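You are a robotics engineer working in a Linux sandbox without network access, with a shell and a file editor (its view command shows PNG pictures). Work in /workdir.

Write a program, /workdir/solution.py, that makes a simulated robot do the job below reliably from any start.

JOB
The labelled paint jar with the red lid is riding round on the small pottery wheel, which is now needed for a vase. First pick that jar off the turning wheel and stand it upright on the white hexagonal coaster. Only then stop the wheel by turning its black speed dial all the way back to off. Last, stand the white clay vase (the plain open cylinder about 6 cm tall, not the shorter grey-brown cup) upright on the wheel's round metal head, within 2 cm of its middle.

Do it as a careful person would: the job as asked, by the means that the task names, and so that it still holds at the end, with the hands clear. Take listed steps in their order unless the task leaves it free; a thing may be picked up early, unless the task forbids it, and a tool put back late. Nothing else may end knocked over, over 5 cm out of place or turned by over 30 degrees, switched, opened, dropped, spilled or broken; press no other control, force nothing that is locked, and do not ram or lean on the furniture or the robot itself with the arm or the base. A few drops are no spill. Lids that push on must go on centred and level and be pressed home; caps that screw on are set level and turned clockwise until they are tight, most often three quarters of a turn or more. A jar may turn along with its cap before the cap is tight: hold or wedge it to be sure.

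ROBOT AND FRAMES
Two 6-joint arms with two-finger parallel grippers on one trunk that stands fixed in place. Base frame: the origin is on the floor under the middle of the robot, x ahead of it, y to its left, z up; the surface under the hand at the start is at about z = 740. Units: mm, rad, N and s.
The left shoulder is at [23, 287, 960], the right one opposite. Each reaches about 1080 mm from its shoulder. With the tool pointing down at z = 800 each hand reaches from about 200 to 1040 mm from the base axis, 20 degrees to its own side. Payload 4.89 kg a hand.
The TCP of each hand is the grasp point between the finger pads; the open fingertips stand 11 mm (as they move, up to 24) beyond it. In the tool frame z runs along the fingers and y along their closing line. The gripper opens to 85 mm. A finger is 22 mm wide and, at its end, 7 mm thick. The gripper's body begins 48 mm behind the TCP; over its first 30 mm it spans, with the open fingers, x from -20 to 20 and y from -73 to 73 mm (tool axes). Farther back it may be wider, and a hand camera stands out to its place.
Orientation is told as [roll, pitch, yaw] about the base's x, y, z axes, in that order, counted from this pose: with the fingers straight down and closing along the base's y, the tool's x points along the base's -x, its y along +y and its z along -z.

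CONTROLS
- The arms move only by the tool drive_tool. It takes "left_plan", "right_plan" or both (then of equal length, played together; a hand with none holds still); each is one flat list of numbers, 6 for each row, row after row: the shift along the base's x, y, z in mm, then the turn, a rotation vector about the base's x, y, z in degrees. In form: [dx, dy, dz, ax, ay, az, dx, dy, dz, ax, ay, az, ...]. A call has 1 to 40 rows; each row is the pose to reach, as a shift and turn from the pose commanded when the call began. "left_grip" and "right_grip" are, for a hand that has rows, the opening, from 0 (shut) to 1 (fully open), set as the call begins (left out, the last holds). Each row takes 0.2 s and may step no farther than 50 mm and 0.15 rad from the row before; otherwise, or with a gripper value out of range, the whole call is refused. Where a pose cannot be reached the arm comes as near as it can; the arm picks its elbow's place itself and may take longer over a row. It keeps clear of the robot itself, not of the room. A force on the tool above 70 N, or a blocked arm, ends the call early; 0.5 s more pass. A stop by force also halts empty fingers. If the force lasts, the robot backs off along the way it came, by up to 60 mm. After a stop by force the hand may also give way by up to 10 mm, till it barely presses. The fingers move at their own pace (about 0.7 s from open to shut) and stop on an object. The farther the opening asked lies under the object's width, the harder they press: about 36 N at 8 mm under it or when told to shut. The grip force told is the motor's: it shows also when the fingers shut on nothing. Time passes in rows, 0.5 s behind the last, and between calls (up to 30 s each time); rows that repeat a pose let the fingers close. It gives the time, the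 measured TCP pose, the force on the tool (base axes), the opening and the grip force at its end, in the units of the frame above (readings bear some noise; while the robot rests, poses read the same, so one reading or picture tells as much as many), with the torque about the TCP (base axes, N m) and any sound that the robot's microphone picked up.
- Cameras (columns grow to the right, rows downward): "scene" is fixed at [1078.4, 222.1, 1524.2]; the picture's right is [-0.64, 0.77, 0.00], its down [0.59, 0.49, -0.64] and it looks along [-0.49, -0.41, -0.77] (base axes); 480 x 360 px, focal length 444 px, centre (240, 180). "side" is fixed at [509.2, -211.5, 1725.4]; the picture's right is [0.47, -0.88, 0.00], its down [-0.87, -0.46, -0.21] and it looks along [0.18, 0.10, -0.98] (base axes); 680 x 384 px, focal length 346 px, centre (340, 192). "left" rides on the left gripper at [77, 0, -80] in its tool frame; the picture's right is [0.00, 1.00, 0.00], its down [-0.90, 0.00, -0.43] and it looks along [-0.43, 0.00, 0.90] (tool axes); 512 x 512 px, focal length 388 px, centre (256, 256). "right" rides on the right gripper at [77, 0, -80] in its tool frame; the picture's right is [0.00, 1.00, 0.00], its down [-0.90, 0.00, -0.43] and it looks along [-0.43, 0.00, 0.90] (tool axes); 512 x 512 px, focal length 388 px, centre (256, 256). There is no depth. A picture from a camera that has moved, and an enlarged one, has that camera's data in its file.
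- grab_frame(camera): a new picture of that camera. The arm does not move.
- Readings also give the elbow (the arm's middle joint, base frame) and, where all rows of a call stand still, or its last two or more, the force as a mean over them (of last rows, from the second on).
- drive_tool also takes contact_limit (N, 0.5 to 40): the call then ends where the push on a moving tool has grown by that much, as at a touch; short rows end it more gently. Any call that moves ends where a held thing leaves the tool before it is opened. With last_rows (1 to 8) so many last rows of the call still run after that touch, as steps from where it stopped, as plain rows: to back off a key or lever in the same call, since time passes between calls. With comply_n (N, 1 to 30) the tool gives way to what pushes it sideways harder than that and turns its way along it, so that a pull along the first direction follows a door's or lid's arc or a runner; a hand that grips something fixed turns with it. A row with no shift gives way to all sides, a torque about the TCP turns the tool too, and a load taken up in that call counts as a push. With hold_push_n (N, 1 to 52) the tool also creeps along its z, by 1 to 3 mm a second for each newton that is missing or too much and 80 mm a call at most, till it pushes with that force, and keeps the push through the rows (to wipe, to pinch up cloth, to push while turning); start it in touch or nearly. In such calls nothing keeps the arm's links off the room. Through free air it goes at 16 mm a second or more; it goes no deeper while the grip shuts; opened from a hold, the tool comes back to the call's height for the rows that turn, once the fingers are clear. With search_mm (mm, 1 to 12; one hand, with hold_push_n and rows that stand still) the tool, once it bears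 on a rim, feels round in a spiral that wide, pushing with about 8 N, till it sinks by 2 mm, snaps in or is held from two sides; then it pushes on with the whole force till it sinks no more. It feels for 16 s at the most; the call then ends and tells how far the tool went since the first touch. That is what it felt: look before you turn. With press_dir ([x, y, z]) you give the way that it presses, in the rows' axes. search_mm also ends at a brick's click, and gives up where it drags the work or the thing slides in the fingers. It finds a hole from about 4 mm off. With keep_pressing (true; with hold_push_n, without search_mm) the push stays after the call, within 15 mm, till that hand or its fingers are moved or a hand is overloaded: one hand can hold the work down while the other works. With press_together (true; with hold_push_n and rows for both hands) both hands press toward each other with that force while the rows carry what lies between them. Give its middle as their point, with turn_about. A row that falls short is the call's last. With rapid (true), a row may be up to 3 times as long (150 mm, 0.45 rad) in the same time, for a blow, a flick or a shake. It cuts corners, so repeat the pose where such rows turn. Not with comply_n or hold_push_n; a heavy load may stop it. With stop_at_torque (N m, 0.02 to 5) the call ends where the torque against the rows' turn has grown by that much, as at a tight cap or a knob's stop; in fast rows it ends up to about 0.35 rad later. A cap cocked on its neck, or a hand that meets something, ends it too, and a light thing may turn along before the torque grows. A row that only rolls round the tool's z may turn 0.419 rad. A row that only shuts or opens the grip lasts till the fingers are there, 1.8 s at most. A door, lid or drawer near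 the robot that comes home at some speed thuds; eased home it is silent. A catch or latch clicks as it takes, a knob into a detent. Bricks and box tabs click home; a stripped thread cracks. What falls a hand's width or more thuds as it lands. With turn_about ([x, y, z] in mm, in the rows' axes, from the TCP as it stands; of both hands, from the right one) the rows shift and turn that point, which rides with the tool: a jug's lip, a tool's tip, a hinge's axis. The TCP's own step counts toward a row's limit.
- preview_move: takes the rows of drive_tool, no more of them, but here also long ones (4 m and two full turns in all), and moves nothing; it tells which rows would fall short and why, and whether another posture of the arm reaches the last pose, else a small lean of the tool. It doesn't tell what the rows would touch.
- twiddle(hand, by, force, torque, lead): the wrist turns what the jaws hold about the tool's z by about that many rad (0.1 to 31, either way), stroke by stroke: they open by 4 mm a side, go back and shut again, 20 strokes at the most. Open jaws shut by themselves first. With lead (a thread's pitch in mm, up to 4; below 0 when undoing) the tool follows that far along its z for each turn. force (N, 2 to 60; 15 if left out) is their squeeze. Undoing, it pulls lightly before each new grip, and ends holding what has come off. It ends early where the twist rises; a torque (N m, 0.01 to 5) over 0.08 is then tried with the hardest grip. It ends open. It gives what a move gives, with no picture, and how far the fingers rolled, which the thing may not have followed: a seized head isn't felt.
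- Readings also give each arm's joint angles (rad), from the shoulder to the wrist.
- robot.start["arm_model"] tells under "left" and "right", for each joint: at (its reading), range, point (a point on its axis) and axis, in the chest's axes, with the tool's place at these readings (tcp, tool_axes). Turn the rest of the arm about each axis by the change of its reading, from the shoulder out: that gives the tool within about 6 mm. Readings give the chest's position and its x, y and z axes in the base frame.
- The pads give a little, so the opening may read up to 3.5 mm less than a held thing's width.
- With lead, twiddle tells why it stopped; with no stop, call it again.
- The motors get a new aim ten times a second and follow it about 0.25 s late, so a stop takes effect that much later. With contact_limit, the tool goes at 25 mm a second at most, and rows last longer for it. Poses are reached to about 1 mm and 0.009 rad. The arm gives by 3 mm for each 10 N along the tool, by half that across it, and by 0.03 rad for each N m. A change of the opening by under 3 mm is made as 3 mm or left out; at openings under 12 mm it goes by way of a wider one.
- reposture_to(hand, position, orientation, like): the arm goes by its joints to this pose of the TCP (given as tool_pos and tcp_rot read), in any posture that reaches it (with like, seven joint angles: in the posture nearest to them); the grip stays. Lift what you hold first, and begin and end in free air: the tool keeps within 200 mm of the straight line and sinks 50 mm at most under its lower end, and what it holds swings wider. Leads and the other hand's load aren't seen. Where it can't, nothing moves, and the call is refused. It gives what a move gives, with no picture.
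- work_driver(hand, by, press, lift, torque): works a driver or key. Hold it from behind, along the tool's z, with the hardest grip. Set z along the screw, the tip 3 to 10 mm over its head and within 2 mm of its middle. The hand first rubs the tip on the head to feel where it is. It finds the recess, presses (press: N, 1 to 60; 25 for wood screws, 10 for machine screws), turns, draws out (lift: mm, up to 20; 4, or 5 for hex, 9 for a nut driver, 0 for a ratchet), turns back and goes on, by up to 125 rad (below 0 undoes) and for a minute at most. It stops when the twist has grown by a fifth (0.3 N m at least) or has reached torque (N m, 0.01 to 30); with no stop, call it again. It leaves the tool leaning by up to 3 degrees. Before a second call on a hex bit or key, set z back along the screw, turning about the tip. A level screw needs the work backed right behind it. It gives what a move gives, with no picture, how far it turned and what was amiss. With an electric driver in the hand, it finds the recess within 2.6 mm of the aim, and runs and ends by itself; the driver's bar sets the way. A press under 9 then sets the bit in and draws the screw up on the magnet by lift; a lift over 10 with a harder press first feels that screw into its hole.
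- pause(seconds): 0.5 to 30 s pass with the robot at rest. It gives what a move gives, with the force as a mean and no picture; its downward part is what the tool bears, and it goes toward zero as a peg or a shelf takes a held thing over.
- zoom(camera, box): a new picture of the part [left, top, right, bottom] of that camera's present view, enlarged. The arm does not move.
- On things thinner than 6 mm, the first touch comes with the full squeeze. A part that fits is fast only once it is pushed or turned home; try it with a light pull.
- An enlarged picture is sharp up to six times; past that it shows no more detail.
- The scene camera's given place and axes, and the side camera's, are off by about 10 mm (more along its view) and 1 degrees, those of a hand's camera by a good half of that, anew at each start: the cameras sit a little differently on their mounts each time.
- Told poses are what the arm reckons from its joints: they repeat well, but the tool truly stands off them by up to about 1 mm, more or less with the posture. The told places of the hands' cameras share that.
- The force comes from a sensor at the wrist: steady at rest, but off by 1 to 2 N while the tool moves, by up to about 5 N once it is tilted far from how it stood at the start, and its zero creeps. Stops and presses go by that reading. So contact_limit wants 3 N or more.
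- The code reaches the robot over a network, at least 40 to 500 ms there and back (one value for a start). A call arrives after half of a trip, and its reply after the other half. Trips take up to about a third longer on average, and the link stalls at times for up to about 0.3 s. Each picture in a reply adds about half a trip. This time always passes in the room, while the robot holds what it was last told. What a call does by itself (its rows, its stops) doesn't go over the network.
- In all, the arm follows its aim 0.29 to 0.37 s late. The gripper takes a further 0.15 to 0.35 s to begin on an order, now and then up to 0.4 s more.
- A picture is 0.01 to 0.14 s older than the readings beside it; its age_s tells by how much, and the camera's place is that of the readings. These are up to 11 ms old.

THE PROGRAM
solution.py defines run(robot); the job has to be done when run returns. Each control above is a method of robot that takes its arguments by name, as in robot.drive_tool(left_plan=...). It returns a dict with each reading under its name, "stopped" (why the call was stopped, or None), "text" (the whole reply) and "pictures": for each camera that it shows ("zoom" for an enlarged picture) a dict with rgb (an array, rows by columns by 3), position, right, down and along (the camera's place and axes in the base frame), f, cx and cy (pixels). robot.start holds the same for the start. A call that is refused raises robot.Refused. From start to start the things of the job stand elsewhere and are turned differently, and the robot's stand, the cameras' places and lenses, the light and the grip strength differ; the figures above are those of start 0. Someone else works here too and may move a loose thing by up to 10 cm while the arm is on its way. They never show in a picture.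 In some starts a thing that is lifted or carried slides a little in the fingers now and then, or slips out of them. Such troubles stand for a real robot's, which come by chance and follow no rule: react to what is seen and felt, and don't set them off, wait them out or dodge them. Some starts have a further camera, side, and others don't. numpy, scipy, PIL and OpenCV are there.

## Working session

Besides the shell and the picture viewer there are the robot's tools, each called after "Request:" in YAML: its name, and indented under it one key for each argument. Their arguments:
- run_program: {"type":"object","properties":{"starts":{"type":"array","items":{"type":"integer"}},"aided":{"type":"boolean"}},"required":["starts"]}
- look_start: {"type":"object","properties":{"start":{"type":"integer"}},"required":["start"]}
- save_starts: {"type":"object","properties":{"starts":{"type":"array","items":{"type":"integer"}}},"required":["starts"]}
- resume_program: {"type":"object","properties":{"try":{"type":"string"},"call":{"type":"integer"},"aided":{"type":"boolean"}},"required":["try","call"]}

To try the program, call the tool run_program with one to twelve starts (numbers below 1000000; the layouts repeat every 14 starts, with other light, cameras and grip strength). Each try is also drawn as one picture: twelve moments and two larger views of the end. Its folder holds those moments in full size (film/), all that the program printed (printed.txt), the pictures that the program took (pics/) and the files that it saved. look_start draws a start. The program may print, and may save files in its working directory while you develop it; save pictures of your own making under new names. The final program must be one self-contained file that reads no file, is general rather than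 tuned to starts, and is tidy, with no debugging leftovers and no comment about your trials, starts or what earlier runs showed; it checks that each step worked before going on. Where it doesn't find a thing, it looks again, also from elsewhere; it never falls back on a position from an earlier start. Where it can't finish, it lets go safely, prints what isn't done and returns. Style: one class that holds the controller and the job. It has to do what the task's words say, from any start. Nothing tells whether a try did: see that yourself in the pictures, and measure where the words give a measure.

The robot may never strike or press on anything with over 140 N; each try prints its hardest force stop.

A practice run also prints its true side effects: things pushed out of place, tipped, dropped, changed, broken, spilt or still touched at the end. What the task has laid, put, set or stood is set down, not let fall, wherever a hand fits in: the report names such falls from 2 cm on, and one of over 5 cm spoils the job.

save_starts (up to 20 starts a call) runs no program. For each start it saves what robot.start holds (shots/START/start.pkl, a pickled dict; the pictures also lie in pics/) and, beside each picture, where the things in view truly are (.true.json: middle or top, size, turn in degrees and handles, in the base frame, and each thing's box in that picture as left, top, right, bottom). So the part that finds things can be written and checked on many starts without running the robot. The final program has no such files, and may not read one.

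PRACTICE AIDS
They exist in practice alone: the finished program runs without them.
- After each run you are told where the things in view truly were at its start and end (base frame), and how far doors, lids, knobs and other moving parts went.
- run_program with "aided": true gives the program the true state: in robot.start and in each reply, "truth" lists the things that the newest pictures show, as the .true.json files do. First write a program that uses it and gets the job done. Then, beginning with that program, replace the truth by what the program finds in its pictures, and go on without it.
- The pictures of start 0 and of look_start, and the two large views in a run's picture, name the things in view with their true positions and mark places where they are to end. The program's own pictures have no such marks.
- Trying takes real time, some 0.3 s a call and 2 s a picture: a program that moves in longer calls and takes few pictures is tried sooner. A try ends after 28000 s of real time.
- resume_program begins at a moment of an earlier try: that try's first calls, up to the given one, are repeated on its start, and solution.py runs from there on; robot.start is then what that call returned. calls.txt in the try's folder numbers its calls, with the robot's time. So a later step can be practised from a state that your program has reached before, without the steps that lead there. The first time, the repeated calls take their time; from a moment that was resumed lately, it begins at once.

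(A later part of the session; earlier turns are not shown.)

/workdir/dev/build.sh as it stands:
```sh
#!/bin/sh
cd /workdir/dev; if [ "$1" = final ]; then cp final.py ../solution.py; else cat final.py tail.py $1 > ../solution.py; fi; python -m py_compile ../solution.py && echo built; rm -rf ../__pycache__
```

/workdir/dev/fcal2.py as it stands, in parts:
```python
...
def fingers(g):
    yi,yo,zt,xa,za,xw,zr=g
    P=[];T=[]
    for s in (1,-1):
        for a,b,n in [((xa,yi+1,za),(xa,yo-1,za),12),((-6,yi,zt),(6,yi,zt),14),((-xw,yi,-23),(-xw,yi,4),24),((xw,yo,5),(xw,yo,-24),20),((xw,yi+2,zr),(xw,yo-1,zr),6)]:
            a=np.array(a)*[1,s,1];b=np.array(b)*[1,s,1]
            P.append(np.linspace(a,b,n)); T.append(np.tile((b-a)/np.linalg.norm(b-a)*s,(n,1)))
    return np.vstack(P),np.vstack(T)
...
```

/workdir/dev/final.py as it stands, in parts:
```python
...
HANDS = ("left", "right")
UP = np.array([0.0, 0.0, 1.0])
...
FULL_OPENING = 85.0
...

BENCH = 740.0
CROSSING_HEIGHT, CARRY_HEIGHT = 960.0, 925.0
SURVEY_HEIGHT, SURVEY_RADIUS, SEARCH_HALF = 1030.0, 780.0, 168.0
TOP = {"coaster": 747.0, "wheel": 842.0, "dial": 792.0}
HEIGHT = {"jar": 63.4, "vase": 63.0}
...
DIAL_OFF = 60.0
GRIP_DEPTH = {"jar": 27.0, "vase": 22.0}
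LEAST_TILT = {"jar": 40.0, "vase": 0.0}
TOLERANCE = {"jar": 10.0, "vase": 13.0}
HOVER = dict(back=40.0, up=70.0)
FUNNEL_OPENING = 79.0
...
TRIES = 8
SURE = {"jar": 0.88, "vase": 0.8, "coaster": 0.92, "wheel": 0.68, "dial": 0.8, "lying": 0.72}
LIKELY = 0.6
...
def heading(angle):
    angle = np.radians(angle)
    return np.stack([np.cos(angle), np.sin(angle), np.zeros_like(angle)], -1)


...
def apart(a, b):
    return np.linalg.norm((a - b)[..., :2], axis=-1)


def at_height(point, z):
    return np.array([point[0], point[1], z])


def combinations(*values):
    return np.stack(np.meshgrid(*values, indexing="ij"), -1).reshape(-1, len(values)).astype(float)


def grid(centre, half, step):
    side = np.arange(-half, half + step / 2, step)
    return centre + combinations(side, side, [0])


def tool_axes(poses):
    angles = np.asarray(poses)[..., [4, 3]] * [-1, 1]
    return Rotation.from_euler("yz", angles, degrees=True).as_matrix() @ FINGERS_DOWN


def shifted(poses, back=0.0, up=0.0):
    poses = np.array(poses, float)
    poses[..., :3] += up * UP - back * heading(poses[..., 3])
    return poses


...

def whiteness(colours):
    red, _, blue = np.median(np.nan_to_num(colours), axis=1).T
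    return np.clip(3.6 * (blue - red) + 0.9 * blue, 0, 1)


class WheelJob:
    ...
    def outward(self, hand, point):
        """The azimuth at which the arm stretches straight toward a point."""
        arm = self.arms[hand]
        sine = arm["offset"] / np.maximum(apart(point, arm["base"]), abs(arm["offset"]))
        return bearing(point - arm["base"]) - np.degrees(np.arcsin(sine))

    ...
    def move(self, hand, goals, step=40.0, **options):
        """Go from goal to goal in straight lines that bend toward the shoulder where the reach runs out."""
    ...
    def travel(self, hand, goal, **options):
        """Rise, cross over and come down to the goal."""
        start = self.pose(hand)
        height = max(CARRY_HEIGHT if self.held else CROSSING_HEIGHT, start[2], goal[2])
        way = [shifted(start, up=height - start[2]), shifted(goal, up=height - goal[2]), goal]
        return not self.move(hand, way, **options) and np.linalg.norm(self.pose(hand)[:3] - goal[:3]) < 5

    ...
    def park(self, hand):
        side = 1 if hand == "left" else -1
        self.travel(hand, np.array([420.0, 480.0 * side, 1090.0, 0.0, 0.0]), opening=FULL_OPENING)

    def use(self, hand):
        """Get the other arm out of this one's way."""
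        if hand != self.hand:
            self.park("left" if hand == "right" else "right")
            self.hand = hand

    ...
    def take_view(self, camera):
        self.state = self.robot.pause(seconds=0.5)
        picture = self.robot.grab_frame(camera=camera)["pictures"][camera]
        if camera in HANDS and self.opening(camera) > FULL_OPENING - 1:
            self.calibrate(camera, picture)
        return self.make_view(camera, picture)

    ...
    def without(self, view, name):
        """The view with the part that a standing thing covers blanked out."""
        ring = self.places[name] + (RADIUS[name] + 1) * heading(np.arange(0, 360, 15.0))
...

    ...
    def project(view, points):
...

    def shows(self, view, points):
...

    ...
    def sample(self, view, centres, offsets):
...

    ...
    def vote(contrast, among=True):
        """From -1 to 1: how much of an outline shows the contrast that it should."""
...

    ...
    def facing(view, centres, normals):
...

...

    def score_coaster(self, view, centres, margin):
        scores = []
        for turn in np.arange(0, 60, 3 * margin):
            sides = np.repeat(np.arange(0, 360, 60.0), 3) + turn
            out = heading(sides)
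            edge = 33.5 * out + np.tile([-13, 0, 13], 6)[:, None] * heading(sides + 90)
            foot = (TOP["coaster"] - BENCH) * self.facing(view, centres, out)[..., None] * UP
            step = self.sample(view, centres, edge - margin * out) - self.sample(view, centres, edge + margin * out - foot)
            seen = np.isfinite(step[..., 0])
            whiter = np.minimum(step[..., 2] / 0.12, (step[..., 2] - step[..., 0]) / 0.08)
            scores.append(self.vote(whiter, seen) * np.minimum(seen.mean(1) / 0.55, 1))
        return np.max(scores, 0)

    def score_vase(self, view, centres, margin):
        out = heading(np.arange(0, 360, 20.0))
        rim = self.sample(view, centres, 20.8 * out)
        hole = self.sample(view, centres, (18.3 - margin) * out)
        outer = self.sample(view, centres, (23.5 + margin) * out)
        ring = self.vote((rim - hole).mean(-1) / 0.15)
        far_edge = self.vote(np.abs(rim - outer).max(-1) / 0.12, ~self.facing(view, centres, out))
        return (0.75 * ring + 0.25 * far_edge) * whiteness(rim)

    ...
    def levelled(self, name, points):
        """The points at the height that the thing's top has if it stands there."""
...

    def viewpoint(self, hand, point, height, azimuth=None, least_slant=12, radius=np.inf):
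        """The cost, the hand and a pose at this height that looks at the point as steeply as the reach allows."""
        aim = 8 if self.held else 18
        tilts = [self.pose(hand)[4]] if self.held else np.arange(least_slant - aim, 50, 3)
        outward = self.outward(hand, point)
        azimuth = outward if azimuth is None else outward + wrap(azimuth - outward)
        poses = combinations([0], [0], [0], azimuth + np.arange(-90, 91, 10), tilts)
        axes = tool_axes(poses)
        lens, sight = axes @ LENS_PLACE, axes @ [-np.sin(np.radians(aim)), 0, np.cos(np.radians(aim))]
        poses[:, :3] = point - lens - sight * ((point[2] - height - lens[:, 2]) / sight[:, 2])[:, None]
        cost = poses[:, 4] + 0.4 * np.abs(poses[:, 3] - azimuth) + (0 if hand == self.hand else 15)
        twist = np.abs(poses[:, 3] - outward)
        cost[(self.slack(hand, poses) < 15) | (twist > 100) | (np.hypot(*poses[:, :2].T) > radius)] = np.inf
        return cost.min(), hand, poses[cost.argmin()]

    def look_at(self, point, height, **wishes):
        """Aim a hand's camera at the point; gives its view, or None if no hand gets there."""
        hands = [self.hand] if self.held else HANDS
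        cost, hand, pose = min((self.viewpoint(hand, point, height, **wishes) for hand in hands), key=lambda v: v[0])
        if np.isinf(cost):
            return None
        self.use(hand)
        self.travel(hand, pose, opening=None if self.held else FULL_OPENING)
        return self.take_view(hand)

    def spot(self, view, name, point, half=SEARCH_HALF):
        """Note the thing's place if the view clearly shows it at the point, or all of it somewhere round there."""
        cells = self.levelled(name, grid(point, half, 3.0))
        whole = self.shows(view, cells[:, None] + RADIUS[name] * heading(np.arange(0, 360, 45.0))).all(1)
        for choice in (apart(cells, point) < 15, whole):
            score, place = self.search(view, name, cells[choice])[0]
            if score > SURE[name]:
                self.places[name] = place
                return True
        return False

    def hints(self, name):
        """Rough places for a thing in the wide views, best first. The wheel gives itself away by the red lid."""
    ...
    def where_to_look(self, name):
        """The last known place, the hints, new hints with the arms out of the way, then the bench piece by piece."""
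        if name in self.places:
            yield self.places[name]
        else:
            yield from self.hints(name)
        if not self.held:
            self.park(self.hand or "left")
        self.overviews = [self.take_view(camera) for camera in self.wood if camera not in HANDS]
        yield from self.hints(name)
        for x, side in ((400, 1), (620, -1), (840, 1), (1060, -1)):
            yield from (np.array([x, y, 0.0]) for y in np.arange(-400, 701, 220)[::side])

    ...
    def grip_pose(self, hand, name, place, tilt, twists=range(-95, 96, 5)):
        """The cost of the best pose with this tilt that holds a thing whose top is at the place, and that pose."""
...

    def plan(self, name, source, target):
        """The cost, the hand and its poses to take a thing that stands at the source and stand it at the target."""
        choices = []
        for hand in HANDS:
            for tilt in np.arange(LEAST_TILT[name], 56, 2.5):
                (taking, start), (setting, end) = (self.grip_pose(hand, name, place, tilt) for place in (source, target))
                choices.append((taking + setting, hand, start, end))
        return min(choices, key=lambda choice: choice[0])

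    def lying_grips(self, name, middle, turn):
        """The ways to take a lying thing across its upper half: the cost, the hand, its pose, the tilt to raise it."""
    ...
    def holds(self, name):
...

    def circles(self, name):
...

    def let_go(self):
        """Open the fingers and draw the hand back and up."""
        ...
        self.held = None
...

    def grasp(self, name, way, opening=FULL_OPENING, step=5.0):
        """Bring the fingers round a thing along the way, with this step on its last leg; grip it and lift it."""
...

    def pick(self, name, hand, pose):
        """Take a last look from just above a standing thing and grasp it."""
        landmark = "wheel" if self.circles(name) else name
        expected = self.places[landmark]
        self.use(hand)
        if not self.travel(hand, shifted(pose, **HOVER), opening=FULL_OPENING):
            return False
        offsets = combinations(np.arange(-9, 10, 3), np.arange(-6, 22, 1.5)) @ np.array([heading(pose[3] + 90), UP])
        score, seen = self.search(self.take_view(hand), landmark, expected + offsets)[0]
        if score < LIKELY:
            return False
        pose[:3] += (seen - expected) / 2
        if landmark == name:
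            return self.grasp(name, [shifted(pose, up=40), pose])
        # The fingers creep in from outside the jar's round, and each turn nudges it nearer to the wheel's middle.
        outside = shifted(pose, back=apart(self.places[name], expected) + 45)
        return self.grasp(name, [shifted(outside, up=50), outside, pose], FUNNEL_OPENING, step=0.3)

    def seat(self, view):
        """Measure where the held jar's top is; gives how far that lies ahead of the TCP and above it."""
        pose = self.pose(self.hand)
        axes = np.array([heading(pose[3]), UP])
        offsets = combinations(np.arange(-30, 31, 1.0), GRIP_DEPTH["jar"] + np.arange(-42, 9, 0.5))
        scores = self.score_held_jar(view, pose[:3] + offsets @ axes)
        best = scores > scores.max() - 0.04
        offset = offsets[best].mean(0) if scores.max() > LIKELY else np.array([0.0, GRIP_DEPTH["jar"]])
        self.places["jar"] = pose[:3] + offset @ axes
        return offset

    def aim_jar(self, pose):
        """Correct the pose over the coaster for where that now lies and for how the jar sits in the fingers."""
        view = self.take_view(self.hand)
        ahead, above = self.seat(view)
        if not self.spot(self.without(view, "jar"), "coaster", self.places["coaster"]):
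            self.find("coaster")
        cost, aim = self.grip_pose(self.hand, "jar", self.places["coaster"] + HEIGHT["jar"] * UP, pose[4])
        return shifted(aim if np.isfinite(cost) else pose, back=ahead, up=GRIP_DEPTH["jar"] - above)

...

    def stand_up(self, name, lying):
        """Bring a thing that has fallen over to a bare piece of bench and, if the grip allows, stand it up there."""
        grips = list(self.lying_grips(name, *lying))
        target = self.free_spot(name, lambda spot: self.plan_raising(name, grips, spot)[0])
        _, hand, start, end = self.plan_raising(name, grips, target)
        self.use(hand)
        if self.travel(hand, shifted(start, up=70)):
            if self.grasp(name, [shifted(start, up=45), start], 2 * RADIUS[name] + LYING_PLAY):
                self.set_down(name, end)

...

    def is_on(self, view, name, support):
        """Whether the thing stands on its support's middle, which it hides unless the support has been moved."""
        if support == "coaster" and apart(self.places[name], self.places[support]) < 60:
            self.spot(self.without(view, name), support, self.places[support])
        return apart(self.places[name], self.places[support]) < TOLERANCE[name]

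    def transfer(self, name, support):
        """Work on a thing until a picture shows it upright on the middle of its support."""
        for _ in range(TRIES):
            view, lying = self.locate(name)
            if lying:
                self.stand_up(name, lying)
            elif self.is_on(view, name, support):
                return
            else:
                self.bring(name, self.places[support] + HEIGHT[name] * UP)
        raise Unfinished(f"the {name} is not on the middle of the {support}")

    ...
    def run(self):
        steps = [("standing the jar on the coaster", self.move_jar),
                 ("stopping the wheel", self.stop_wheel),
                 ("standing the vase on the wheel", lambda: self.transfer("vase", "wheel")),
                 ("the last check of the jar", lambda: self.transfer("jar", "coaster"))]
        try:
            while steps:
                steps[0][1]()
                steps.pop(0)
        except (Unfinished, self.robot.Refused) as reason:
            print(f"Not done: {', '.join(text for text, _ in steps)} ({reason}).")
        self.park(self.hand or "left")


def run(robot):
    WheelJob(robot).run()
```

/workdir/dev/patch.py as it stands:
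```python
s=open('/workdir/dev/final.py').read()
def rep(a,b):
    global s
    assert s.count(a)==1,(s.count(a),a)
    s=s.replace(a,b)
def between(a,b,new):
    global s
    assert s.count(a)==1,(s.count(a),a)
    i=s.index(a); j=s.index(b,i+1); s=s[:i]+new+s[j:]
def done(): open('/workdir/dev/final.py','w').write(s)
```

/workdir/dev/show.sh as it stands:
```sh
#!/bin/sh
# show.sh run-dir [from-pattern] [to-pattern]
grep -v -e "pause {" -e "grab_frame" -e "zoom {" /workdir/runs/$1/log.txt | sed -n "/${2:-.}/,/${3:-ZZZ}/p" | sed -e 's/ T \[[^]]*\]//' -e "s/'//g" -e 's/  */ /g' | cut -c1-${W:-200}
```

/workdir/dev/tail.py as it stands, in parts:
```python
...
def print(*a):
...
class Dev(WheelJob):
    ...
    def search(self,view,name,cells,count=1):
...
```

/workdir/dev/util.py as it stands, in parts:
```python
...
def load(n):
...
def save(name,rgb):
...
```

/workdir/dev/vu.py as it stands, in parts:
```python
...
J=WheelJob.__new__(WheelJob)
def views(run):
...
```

```bash
cd /workdir/dev; cat > t_m.py <<'EOF'
from vu import *
V=[v for v in views('018_start41') if v['camera'] in HANDS and 33<v['n']<80]
ims=[]
for v in V[:12]:
    im=cv2.resize(np.clip(v['rgb']*1.3,0,255).astype(np.uint8),(320,320),interpolation=cv2.INTER_AREA); cv2.putText(im,str(v['n']),(5,20),0,0.7,(0,255,0),2); ims.append(im)
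ims+=[np.zeros_like(ims[0])]*(12-len(ims))
save('m.png',np.vstack([np.hstack(ims[i:i+4]) for i in (0,4,8)]))
EOF
python t_m.py; cat t_hex.py | head -40
```

```text
from vu import *
import glob,sys,re
from multiprocessing import Pool
def score(view, centres, margin, wide, stepf):
    scores = []
    for turn in np.arange(0, 60, stepf * margin):
        sides = np.repeat(np.arange(0, 360, 60.0), 3) + turn
        out = heading(sides)
        edge = 33.5 * out + np.tile([-wide, 0, wide], 6)[:, None] * heading(sides + 90)
        foot = (TOP["coaster"] - BENCH) * J.facing(view, centres, out)[..., None] * UP
        step = J.sample(view, centres, edge - margin * out) - J.sample(view, centres, edge + margin * out - foot)
        seen = np.isfinite(step[..., 0])
        whiter = np.minimum(step[..., 2] / 0.12, (step[..., 2] - step[..., 0]) / 0.08)
        scores.append(J.vote(whiter, seen) * np.minimum(seen.mean(1) / 0.55, 1))
    return np.max(scores, 0)
VAR=[(13,1.5,3),(16.5,1.5,3),(16.5,1.0,3),(17.5,1.2,2.5)]
def one(r):
    res=[]; V=views(r); T={}
    txt=open(f'../runs/{r}/log.txt').read()
    for v in V:
        for s in v['searches']:
            if s[4] is not None and s[0] in('coaster','wheel'): T.setdefault(s[0],s[4])
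    W=T['wheel']; rd=W+(np.array([-150,-405,0]) if W[1]>400 else np.array([-393,-181,0]))
    for k,v in enumerate(V):
        if v['camera'] not in HANDS or v['f']>500 or k<4: continue
        for kind,c in (('hex',T['coaster']),('round',rd)):
            c=at_height(c,747); px=J.project(v,c)
            if not ((px>0)&(px<512)).all(): continue
            for mask in (0,1):
                w=v
                if mask: # cut off 40% as a picture edge would
                    col=v['colours'].copy(); col[:,:max(int(J.project(v,c)[0]-8*v['f']/np.linalg.norm(c-v['place'])),0)]=np.nan; w=dict(v,colours=col)
                cells=grid(c,9,3.0); pk=cells[score(w,cells,3.2,13,3).argmax()]; near=grid(pk,4.5,.5)
                res.append((kind,mask,r,k,[round(float(((score(w,near,3.2,a,3)+score(w,near,m,a,f))/2).max()),2) for a,m,f in VAR]))
    return res
if __name__=='__main__':
    R=sum(Pool(2).map(one,[r.split('/')[-1] for r in glob.glob('../runs/012_*')+glob.glob('../runs/00[89]_*')]),[])
    pickle.dump(R,open('hex.pkl','wb'))
    for mask in (0,1):
        H=np.array([x[4] for x in R if x[0]=='hex' and x[1]==mask and x[4][0]>0.8]); O=np.array([x[4] for x in R if x[0]=='round' and x[1]==mask])
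```

View /workdir/dev/m.png

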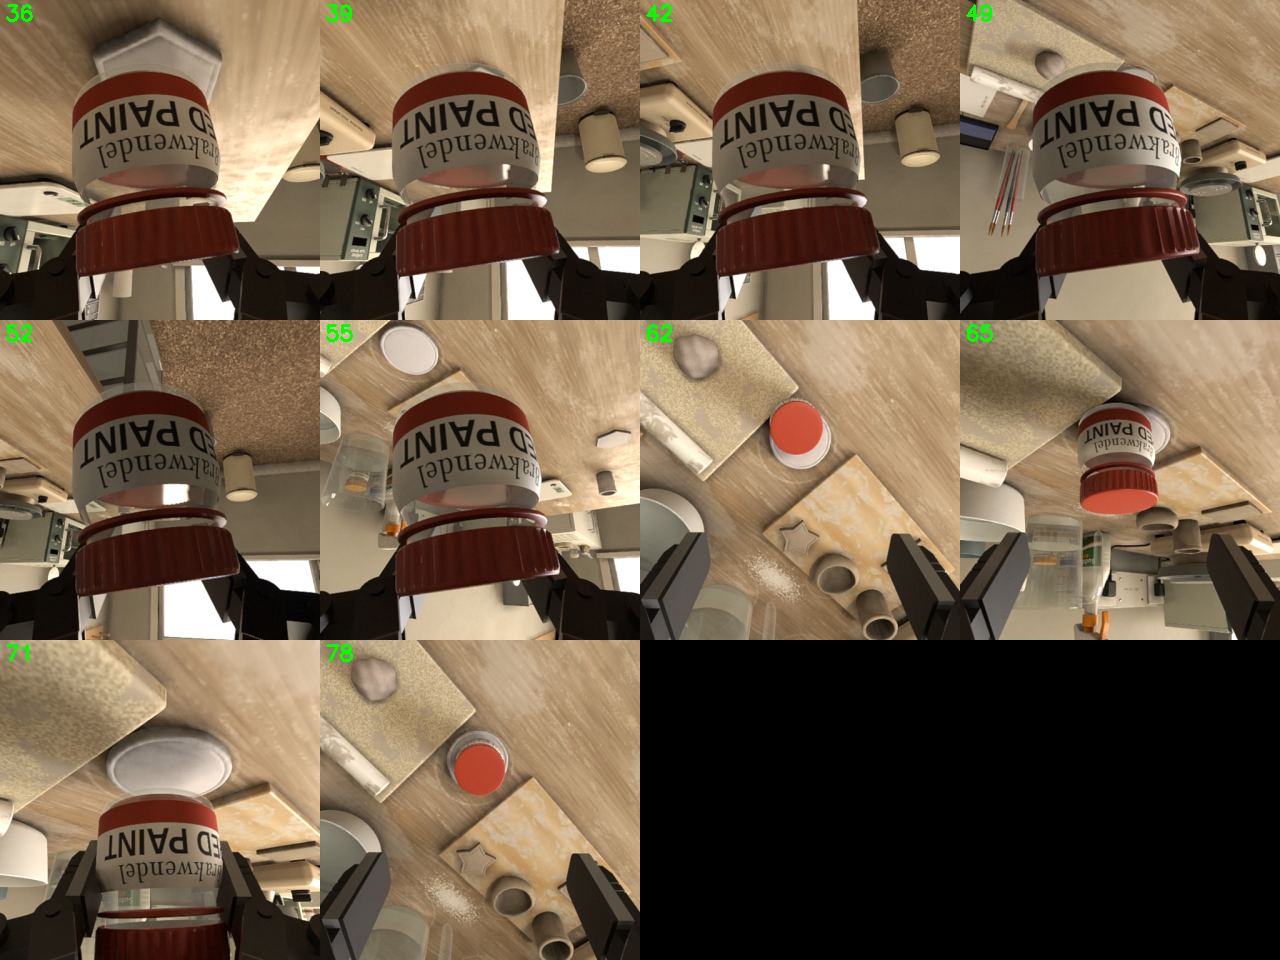

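```bash
cd /workdir/dev; cat > t_hex3.py <<'EOF'
from vu import *
import glob
from multiprocessing import Pool
def corners(view, centres, rc, rs):
    """contrast: corner tips are white, and the same radius beyond the sides' middles is not"""
    best=[]
    for turn in np.arange(0,60,3.0):
        out=heading(np.arange(0,360,60.0)+turn); side=heading(np.arange(30,390,60.0)+turn)
        foot=(TOP["coaster"]-BENCH)*J.facing(view,centres,side)[...,None]*UP
        a=J.sample(view,centres,rc*out); b=J.sample(view,centres,rs*side-foot)
        step=np.concatenate([a-b,a-np.roll(b,1,1)],1); seen=np.isfinite(step[...,0])
        whiter=np.minimum(step[..., 2] / 0.12, (step[..., 2] - step[..., 0]) / 0.08)
        best.append(J.vote(whiter,seen))
    return np.max(best,0)
def sharp(view, centres, margin, wide):
    scores = []
    for turn in np.arange(0, 60, 3.0):
        sides = np.repeat(np.arange(0, 360, 60.0), 3) + turn
        out = heading(sides)
        edge = 33.5 * out + np.tile([-wide, 0, wide], 6)[:, None] * heading(sides + 90)
        foot = (TOP["coaster"] - BENCH) * J.facing(view, centres, out)[..., None] * UP
        step = J.sample(view, centres, edge - margin * out) - J.sample(view, centres, edge + margin * out - foot)
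        seen = np.isfinite(step[..., 0])
        whiter = np.minimum(step[..., 2] / 0.12, (step[..., 2] - step[..., 0]) / 0.08)
        scores.append(J.vote(whiter, seen))
    return np.max(scores, 0)
def one(r):
    res=[]; V=views(r); T={}
    for v in V:
        for s in v['searches']:
            if s[4] is not None and s[0] in('coaster','wheel'): T.setdefault(s[0],s[4])
    W=T['wheel']; rd=W+(np.array([-150,-405,0]) if W[1]>400 else np.array([-393,-181,0]))
    for k,v in enumerate(V):
        if v['camera'] not in HANDS or v['f']>500: continue
        for kind,c in (('hex',T['coaster']),('round',rd)):
            c=at_height(c,747)
            if not J.shows(v,c): continue
            sc,p=J.search(v,'coaster',grid(c,9,3.0))[0]
            if sc<0.85: continue
            near=grid(p,2,0.5); s=v['place']-c; d=np.linalg.norm(s)
            res.append((kind,r,k,d,np.degrees(np.arccos(s[2]/d)),bool(J.shows(v,c+38*heading(np.arange(0,360,45.))).all()),sc,
               corners(v,near,35.8,35.8).max(),corners(v,near,36.3,35.3).max(),corners(v,near,36.8,34.8).max(),sharp(v,near,1.5,13).max(),sharp(v,near,1.2,17).max()))
    return res
if __name__=='__main__':
    R=sum(Pool(2).map(one,[r.split('/')[-1] for r in glob.glob('../runs/01[28]_*')+glob.glob('../runs/00[89]_*')]),[])
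    pickle.dump(R,open('hex.pkl','wb'))
    for kind in('hex','round'):
        A=np.array([x[6:] for x in R if x[0]==kind and x[6]>0.9]); print(kind,len(A)); print(np.percentile(A,[0,2,10,50,90,100],axis=0))
    for x in sorted([x for x in R if x[0]=='round'],key=lambda x:-x[8])[:5]+sorted([x for x in R if x[0]=='hex' and x[6]>0.9],key=lambda x:x[8])[:8]: print(x[:3],np.array(x[3:]))
EOF
time python t_hex3.py
```

```text
hex 125
[[0.91 0.65 0.63 0.6  0.86 0.61]
 [0.93 0.96 0.86 0.71 0.89 0.79]
 [0.99 0.99 0.98 0.94 0.97 0.93]
 [1.   1.   0.99 0.98 0.99 0.98]
 [1.   1.   1.   0.99 1.   0.99]
 [1.   1.   1.   1.   1.   1.  ]]
round 22
[[ 0.9   0.29 -0.04 -0.38  0.6   0.68]
 [ 0.9   0.31 -0.04 -0.34  0.61  0.68]
 [ 0.91  0.37  0.12 -0.15  0.62  0.68]
 [ 0.93  0.51  0.34  0.17  0.72  0.74]
 [ 0.97  0.75  0.65  0.48  0.87  0.84]
 [ 1.    0.93  0.67  0.58  0.96  0.88]]
('round', '009_start10', 7) [460.35  39.06   0.     1.     0.93   0.67   0.56   0.96   0.88]
('round', '012_start19', 7) [509.26  44.08   0.     0.99   0.75   0.66   0.45   0.91   0.88]
('round', '009_start6', 14) [398.14  41.     0.     0.97   0.73   0.65   0.48   0.86   0.85]
('round', '018_start41', 24) [152.58  59.64   1.     0.94   0.7    0.61   0.58   0.81   0.76]
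('round', '009_start5', 7) [524.35  43.53   0.     0.96   0.71   0.59   0.42   0.81   0.82]
('hex', '008_start0', 27) [466.7   36.06   0.     0.92   0.65   0.63   0.62   0.86   0.83]
('hex', '008_start13', 14) [472.73  53.13   1.     0.98   0.69   0.67   0.65   0.92   0.87]
('hex', '009_start10', 1) [456.62  34.68   1.     0.99   0.96   0.79   0.6    0.86   0.61]
('hex', '018_start29', 1) [459.02  26.22   1.     0.99   0.97   0.92   0.78   0.92   0.75]
('hex', '009_start7', 13) [168.19  40.05   1.     0.94   0.96   0.94   0.88   0.9    0.9 ]
('hex', '009_start7', 4) [433.42  26.07   1.     0.98   0.98   0.96   0.91   0.96   0.93]
('hex', '008_start0', 1) [436.89  20.06   1.     1.     0.99   0.96   0.84   0.88   0.65]
('hex', '009_start7', 0) [437.18  26.19   1.     0.98   0.98   0.96   0.92   0.95   0.93]
real	0m10.983s
user	0m19.435s
sys	0m1.338s
```

```bash
cd /workdir; for r in 28 29 30; do W=150 sh dev/show.sh 018_start$r "^aim_jar" "stop_wheel" | grep -e search -e seat; done; cd dev; cat > t_m.py <<'EOF'
from vu import *
import re
ims=[]
for r in (28,29,30):
    V=[v for v in views(f'018_start{r}') if v['camera'] in HANDS and v['n']>25 and any(s[0] in('coaster',) for s in v['searches'])]
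    for v in V[:2]:
        c=[s for s in v['searches'] if s[0]=='coaster'][0][4]; p=J.project(v,c).astype(int); h=200 if v['held'] else 80
        im=cv2.getRectSubPix(np.clip(v['rgb']*1.3,0,255).astype(np.uint8),(2*h,2*h),(float(p[0]),float(p[1])))
        im=cv2.resize(im,(320,320)); cv2.putText(im,f"{r}/{v['n']}",(5,20),0,0.7,(0,255,0),2); ims.append(im)
save('m.png',np.vstack([np.hstack(ims[0::2]),np.hstack(ims[1::2])]))
EOF
python t_m.py
```

```text
 seat [16. 24.5] err [ 2.2 -1.9]
 search coaster z 747 [(1.0, [540.3, -193.1]), (0.03, [524.9, -193.5])] err [-0.7 -0.1]
 search jar z 810 [(1.0, [540.5, -193.0]), (0.28, [516.8, -198.1])] err [-1.5 -0. ]
 search coaster z 747 [(0.83, [541.5, -193.1]), (0.14, [523.8, -195.8])] err [ 0.5 -0.1]
 search coaster z 747 [(0.84, [583.4, -337.6]), (0.83, [541.5, -193.1])] err [ 42.4 -144.6]
 seat [-1.2 4.3] err [0.7 0.1]
 search coaster z 747 [(0.99, [501.5, -35.9]), (0.22, [485.5, -35.8])] err [-1.5 -1.9]
 search jar z 810 [(0.99, [500.8, -36.0]), (0.61, [495.4, -37.8])] err [-1.2 -0. ]
 search coaster z 747 [(0.79, [502.0, -34.7]), (0.0, [488.4, -40.3])] err [-1. -0.7]
 search coaster z 747 [(0.79, [502.0, -34.7]), (0.48, [515.4, -196.6])] err [-1. -0.7]
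 seat [11. 27.7] err [ 0.4 -0.4]
 search coaster z 747 [(1.0, [323.2, 311.3]), (0.53, [316.8, 310.3])] err [-0.8 -0.7]
 search jar z 810 [(1.0, [322.6, 309.3]), (0.26, [309.3, 298.1])] err [-0.4 -0.7]
 search coaster z 747 [(0.9, [322.7, 311.1]), (0.22, [309.4, 304.8])] err [-1.3 -0.9]
 search coaster z 747 [(0.9, [322.7, 311.1]), (0.44, [389.5, 320.1])] err [-1.3 -0.9]
```

View /workdir/dev/m.png

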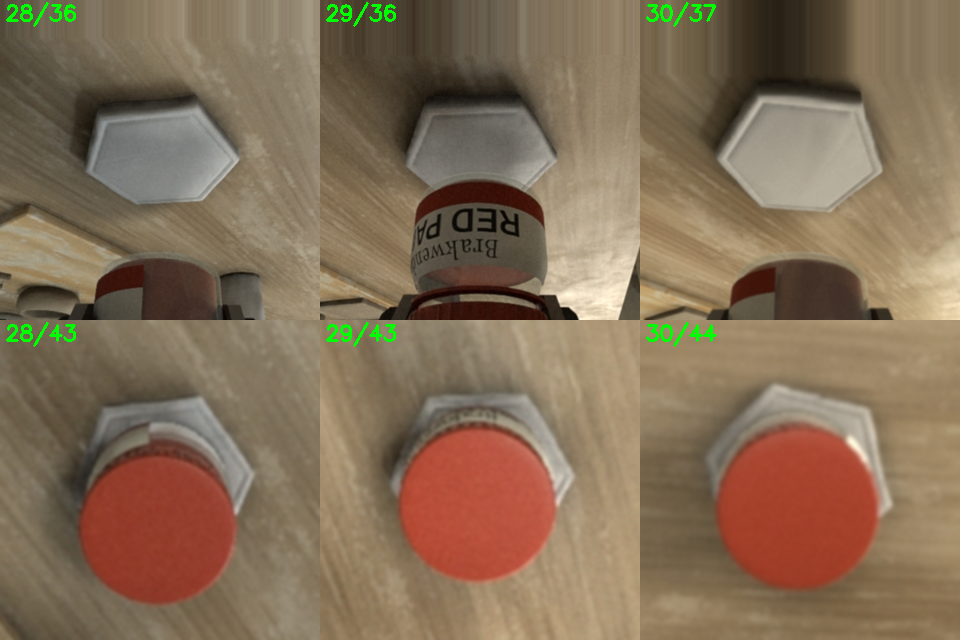

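```bash
cd /workdir/dev; cat > p4.py <<'EOF'
from patch import *
rep('GRIP_DEPTH = {"jar": 27.0,','GRIP_DEPTH = {"jar": 29.0,')
rep('"dial": 0.8, "lying": 0.72}','"dial": 0.8, "corners": 0.75, "lying": 0.72}')
rep('''def whiteness(colours):''','''def whitening(step):
    return np.minimum(step[..., 2] / 0.12, (step[..., 2] - step[..., 0]) / 0.08)


def whiteness(colours):''')
between('''    def score_coaster(self''','''    def score_vase(self''','''    def coaster_step(self, view, centres, inner, outer, out):
        """The vote for white at the inner points and none at the outer ones, and the share of them that is in view."""
        foot = (TOP["coaster"] - BENCH) * self.facing(view, centres, out)[..., None] * UP
        step = self.sample(view, centres, inner) - self.sample(view, centres, outer - foot)
        seen = np.isfinite(step[..., 0])
        return self.vote(np.minimum(step[..., 2] / 0.12, (step[..., 2] - step[..., 0]) / 0.08), seen), seen.mean(1)

    def score_coaster(self, view, centres, margin):
        scores = []
        for turn in np.arange(0, 60, 3 * margin):
            sides = np.repeat(np.arange(0, 360, 60.0), 3) + turn
            out = heading(sides)
            edge = 33.5 * out + np.tile([-13, 0, 13], 6)[:, None] * heading(sides + 90)
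            vote, seen = self.coaster_step(view, centres, edge - margin * out, edge + margin * out, out)
            scores.append(vote * np.minimum(seen / 0.55, 1))
        return np.max(scores, 0)

    def score_corners(self, view, centre):
        """High for a hexagon, which reaches farther at its corners than at its sides; low for a round coaster."""
        scores = []
        for turn in np.arange(0, 60, 3.0):
            sides = np.repeat(np.arange(0, 360, 60.0), 2) + turn
            out, corners = heading(sides), heading(sides + np.tile([-30, 30], 6))
            scores.append(self.coaster_step(view, grid(centre, 2, 0.5), 36.3 * corners, 35.3 * out, out)[0])
        return np.max(scores)

''')
rep('''def whitening(step):
    return np.minimum(step[..., 2] / 0.12, (step[..., 2] - step[..., 0]) / 0.08)


''','')
between('''        aim = 8 if self.held''','''        outward = self.outward(hand, point)
        azimuth = outward if''','')
rep('''azimuth + np.arange(-90, 91, 10), tilts)''','''azimuth + np.arange(-90, 91, 10), np.arange(least_slant - AIM, 50, 3))''')
rep('''axes @ [-np.sin(np.radians(aim)), 0, np.cos(np.radians(aim))]''','''axes @ [-np.sin(np.radians(AIM)), 0, np.cos(np.radians(AIM))]''')
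rep('''
BENCH = 740.0''','''AIM = 18.0  # between the fingers' direction and the line of sight to what is looked at

BENCH = 740.0''')
rep('''        hands = [self.hand] if self.held else HANDS
        cost, hand, pose = min((self.viewpoint(hand, point, height, **wishes) for hand in hands), key=lambda v: v[0])
''','''        cost, hand, pose = cheapest(self.viewpoint(hand, point, height, **wishes) for hand in HANDS)
''')
rep("opening=None if self.held else FULL_OPENING","opening=FULL_OPENING")
rep('''        if not self.held:
            self.park(self.hand or "left")
''','''        self.park(self.hand or "left")
''')
rep('''def tool_axes(poses):''','''def cheapest(choices):
    return min(choices, key=lambda choice: choice[0])


def tool_axes(poses):''')
import patch
patch.s=patch.s.replace("return min(choices, key=lambda choice: choice[0])\n\n    def","return cheapest(choices)\n\n    def")
between('''        for choice in (apart(cells''','''        return False

    def hints''','''        for score, place in self.search(view, name, cells[whole | (apart(cells, point) < 15)], count=2):
            if score > SURE[name] and (name != "coaster" or self.score_corners(view, place) > SURE["corners"]):
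                self.places[name] = place
                return True
''')
between('''    def pick(self''','''    def seat(self''','''    def pick(self, name, hand, pose):
        """Take a last look from just above a standing thing, or the wheel that it circles on, and grasp it."""
        circling = self.circles(name)
        landmark, rises = ("wheel", [0]) if circling else (name, np.arange(-6, 22, 1.5))
        expected = self.places[landmark]
        self.use(hand)
        if not self.travel(hand, shifted(pose, **HOVER), opening=FULL_OPENING):
            return False
        offsets = combinations(np.arange(-9, 10, 3), rises) @ np.array([heading(pose[3] + 90), UP])
        score, seen = self.search(self.take_view(hand), landmark, expected + offsets)[0]
        if score < LIKELY:
            return False
        pose[:3] += (seen - expected) / 2
        if not circling:
            return self.grasp(name, [shifted(pose, up=40), pose])
        # The fingers creep in from outside the jar's circle, so that each round nudges it toward the wheel's middle.
        outside = shifted(pose, back=apart(self.places[name], expected) + 45)
        return self.grasp(name, [shifted(outside, up=50), outside, shifted(pose, back=3)], FUNNEL_OPENING, step=0.3)

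''')
between('''    def aim_jar(self''','''    def stand_up(self''','''    def check_coaster(self, view):
        """Note the coaster's place anew if the view shows it beside the jar."""
        self.spot(self.without(view, "jar"), "coaster", self.places["coaster"], 120)

    def aim_jar(self, pose):
        """Correct the pose over the coaster for where that now lies and for how the jar sits in the fingers."""
        view = self.take_view(self.hand)
        ahead, above = self.seat(view)
        self.check_coaster(view)
        cost, aim = self.grip_pose(self.hand, "jar", self.places["coaster"] + HEIGHT["jar"] * UP, pose[4])
        return shifted(aim if np.isfinite(cost) else pose, back=ahead, up=GRIP_DEPTH["jar"] - above)

    def carry(self, name, pose):
        """Bring the held thing over the pose, unless it is close by; gives whether it is still held."""
        if self.holds(name) and np.linalg.norm(pose - self.pose(self.hand)) > 80:
            self.travel(self.hand, shifted(pose, up=50))
        return self.holds(name)

    def lower(self, pose):
        self.move(self.hand, [pose], step=1.6, contact_limit=4)

    def set_down(self, name, pose):
        """Carry the held thing to the pose, lower it until it touches and let go."""
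        if self.carry(name, pose) and name == "jar" and apart(pose[:3], self.places["coaster"]) < 1:
            pose = self.aim_jar(pose)
        if self.carry(name, pose):
            if not self.move(self.hand, [shifted(pose, up=25), shifted(pose, up=12)], step=5, contact_limit=6):
                self.lower(shifted(pose, up=-45))
        self.places[name] = self.levelled(name, self.pose(self.hand)[:3])
        self.let_go()

''')
between('''    def is_on(self''','''    def transfer(self''','''    def is_on(self, view, name, support):
        if name == "jar" and apart(self.places[name], self.places[support]) < 60:
            self.check_coaster(view)
        return apart(self.places[name], self.places[support]) < TOLERANCE[name]

''')
rep('''({reason}).")
''','''({reason}).")
        if self.held:
            pose = self.pose(self.hand)
            self.lower(shifted(pose, up=BENCH - pose[2]))
            self.let_go()
''')
done()
EOF
python p4.py && python -m py_compile final.py && awk 'length>120{print FILENAME": "FNR": "length}' final.py; grep -n "self.held" final.py; cat > t_hex4.py <<'EOF'
from vu import *
R=pickle.load(open('hex.pkl','rb')); cache={}
for x in sorted([x for x in R if x[0]=='round'],key=lambda x:-x[8])[:4]+[x for x in R if x[0]=='hex'][:3]:
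    V=cache.setdefault(x[1],views(x[1])); v=V[x[2]]; T={}
    for u in V:
        for s in u['searches']:
            if s[4] is not None: T.setdefault(s[0],s[4])
    W=T['wheel']; c=at_height(T['coaster'] if x[0]=='hex' else W+(np.array([-150,-405,0]) if W[1]>400 else np.array([-393,-181,0])),747)
    sc,p=J.search(v,'coaster',grid(c,9,3.0))[0]; print(x[0],round(sc,2),round(x[8],2),round(J.score_corners(v,p),2))
EOF
python t_hex4.py; sh build.sh
```

```text
final.py: 155: 121
final.py: 663: 121
final.py: 683: 121
final.py: 810: 121
114:        self.held = None
236:        height = max(CARRY_HEIGHT if self.held else CROSSING_HEIGHT, start[2], goal[2])
717:        self.held = None
728:            self.held = name
732:        return bool(self.held)
889:        if self.held:
round 1.0 0.67 0.67
round 0.99 0.66 0.66
round 0.97 0.65 0.65
round 0.94 0.61 0.61
hex 0.99 0.92 0.92
hex 0.99 0.97 0.97
hex 1.0 0.99 0.99
built
```

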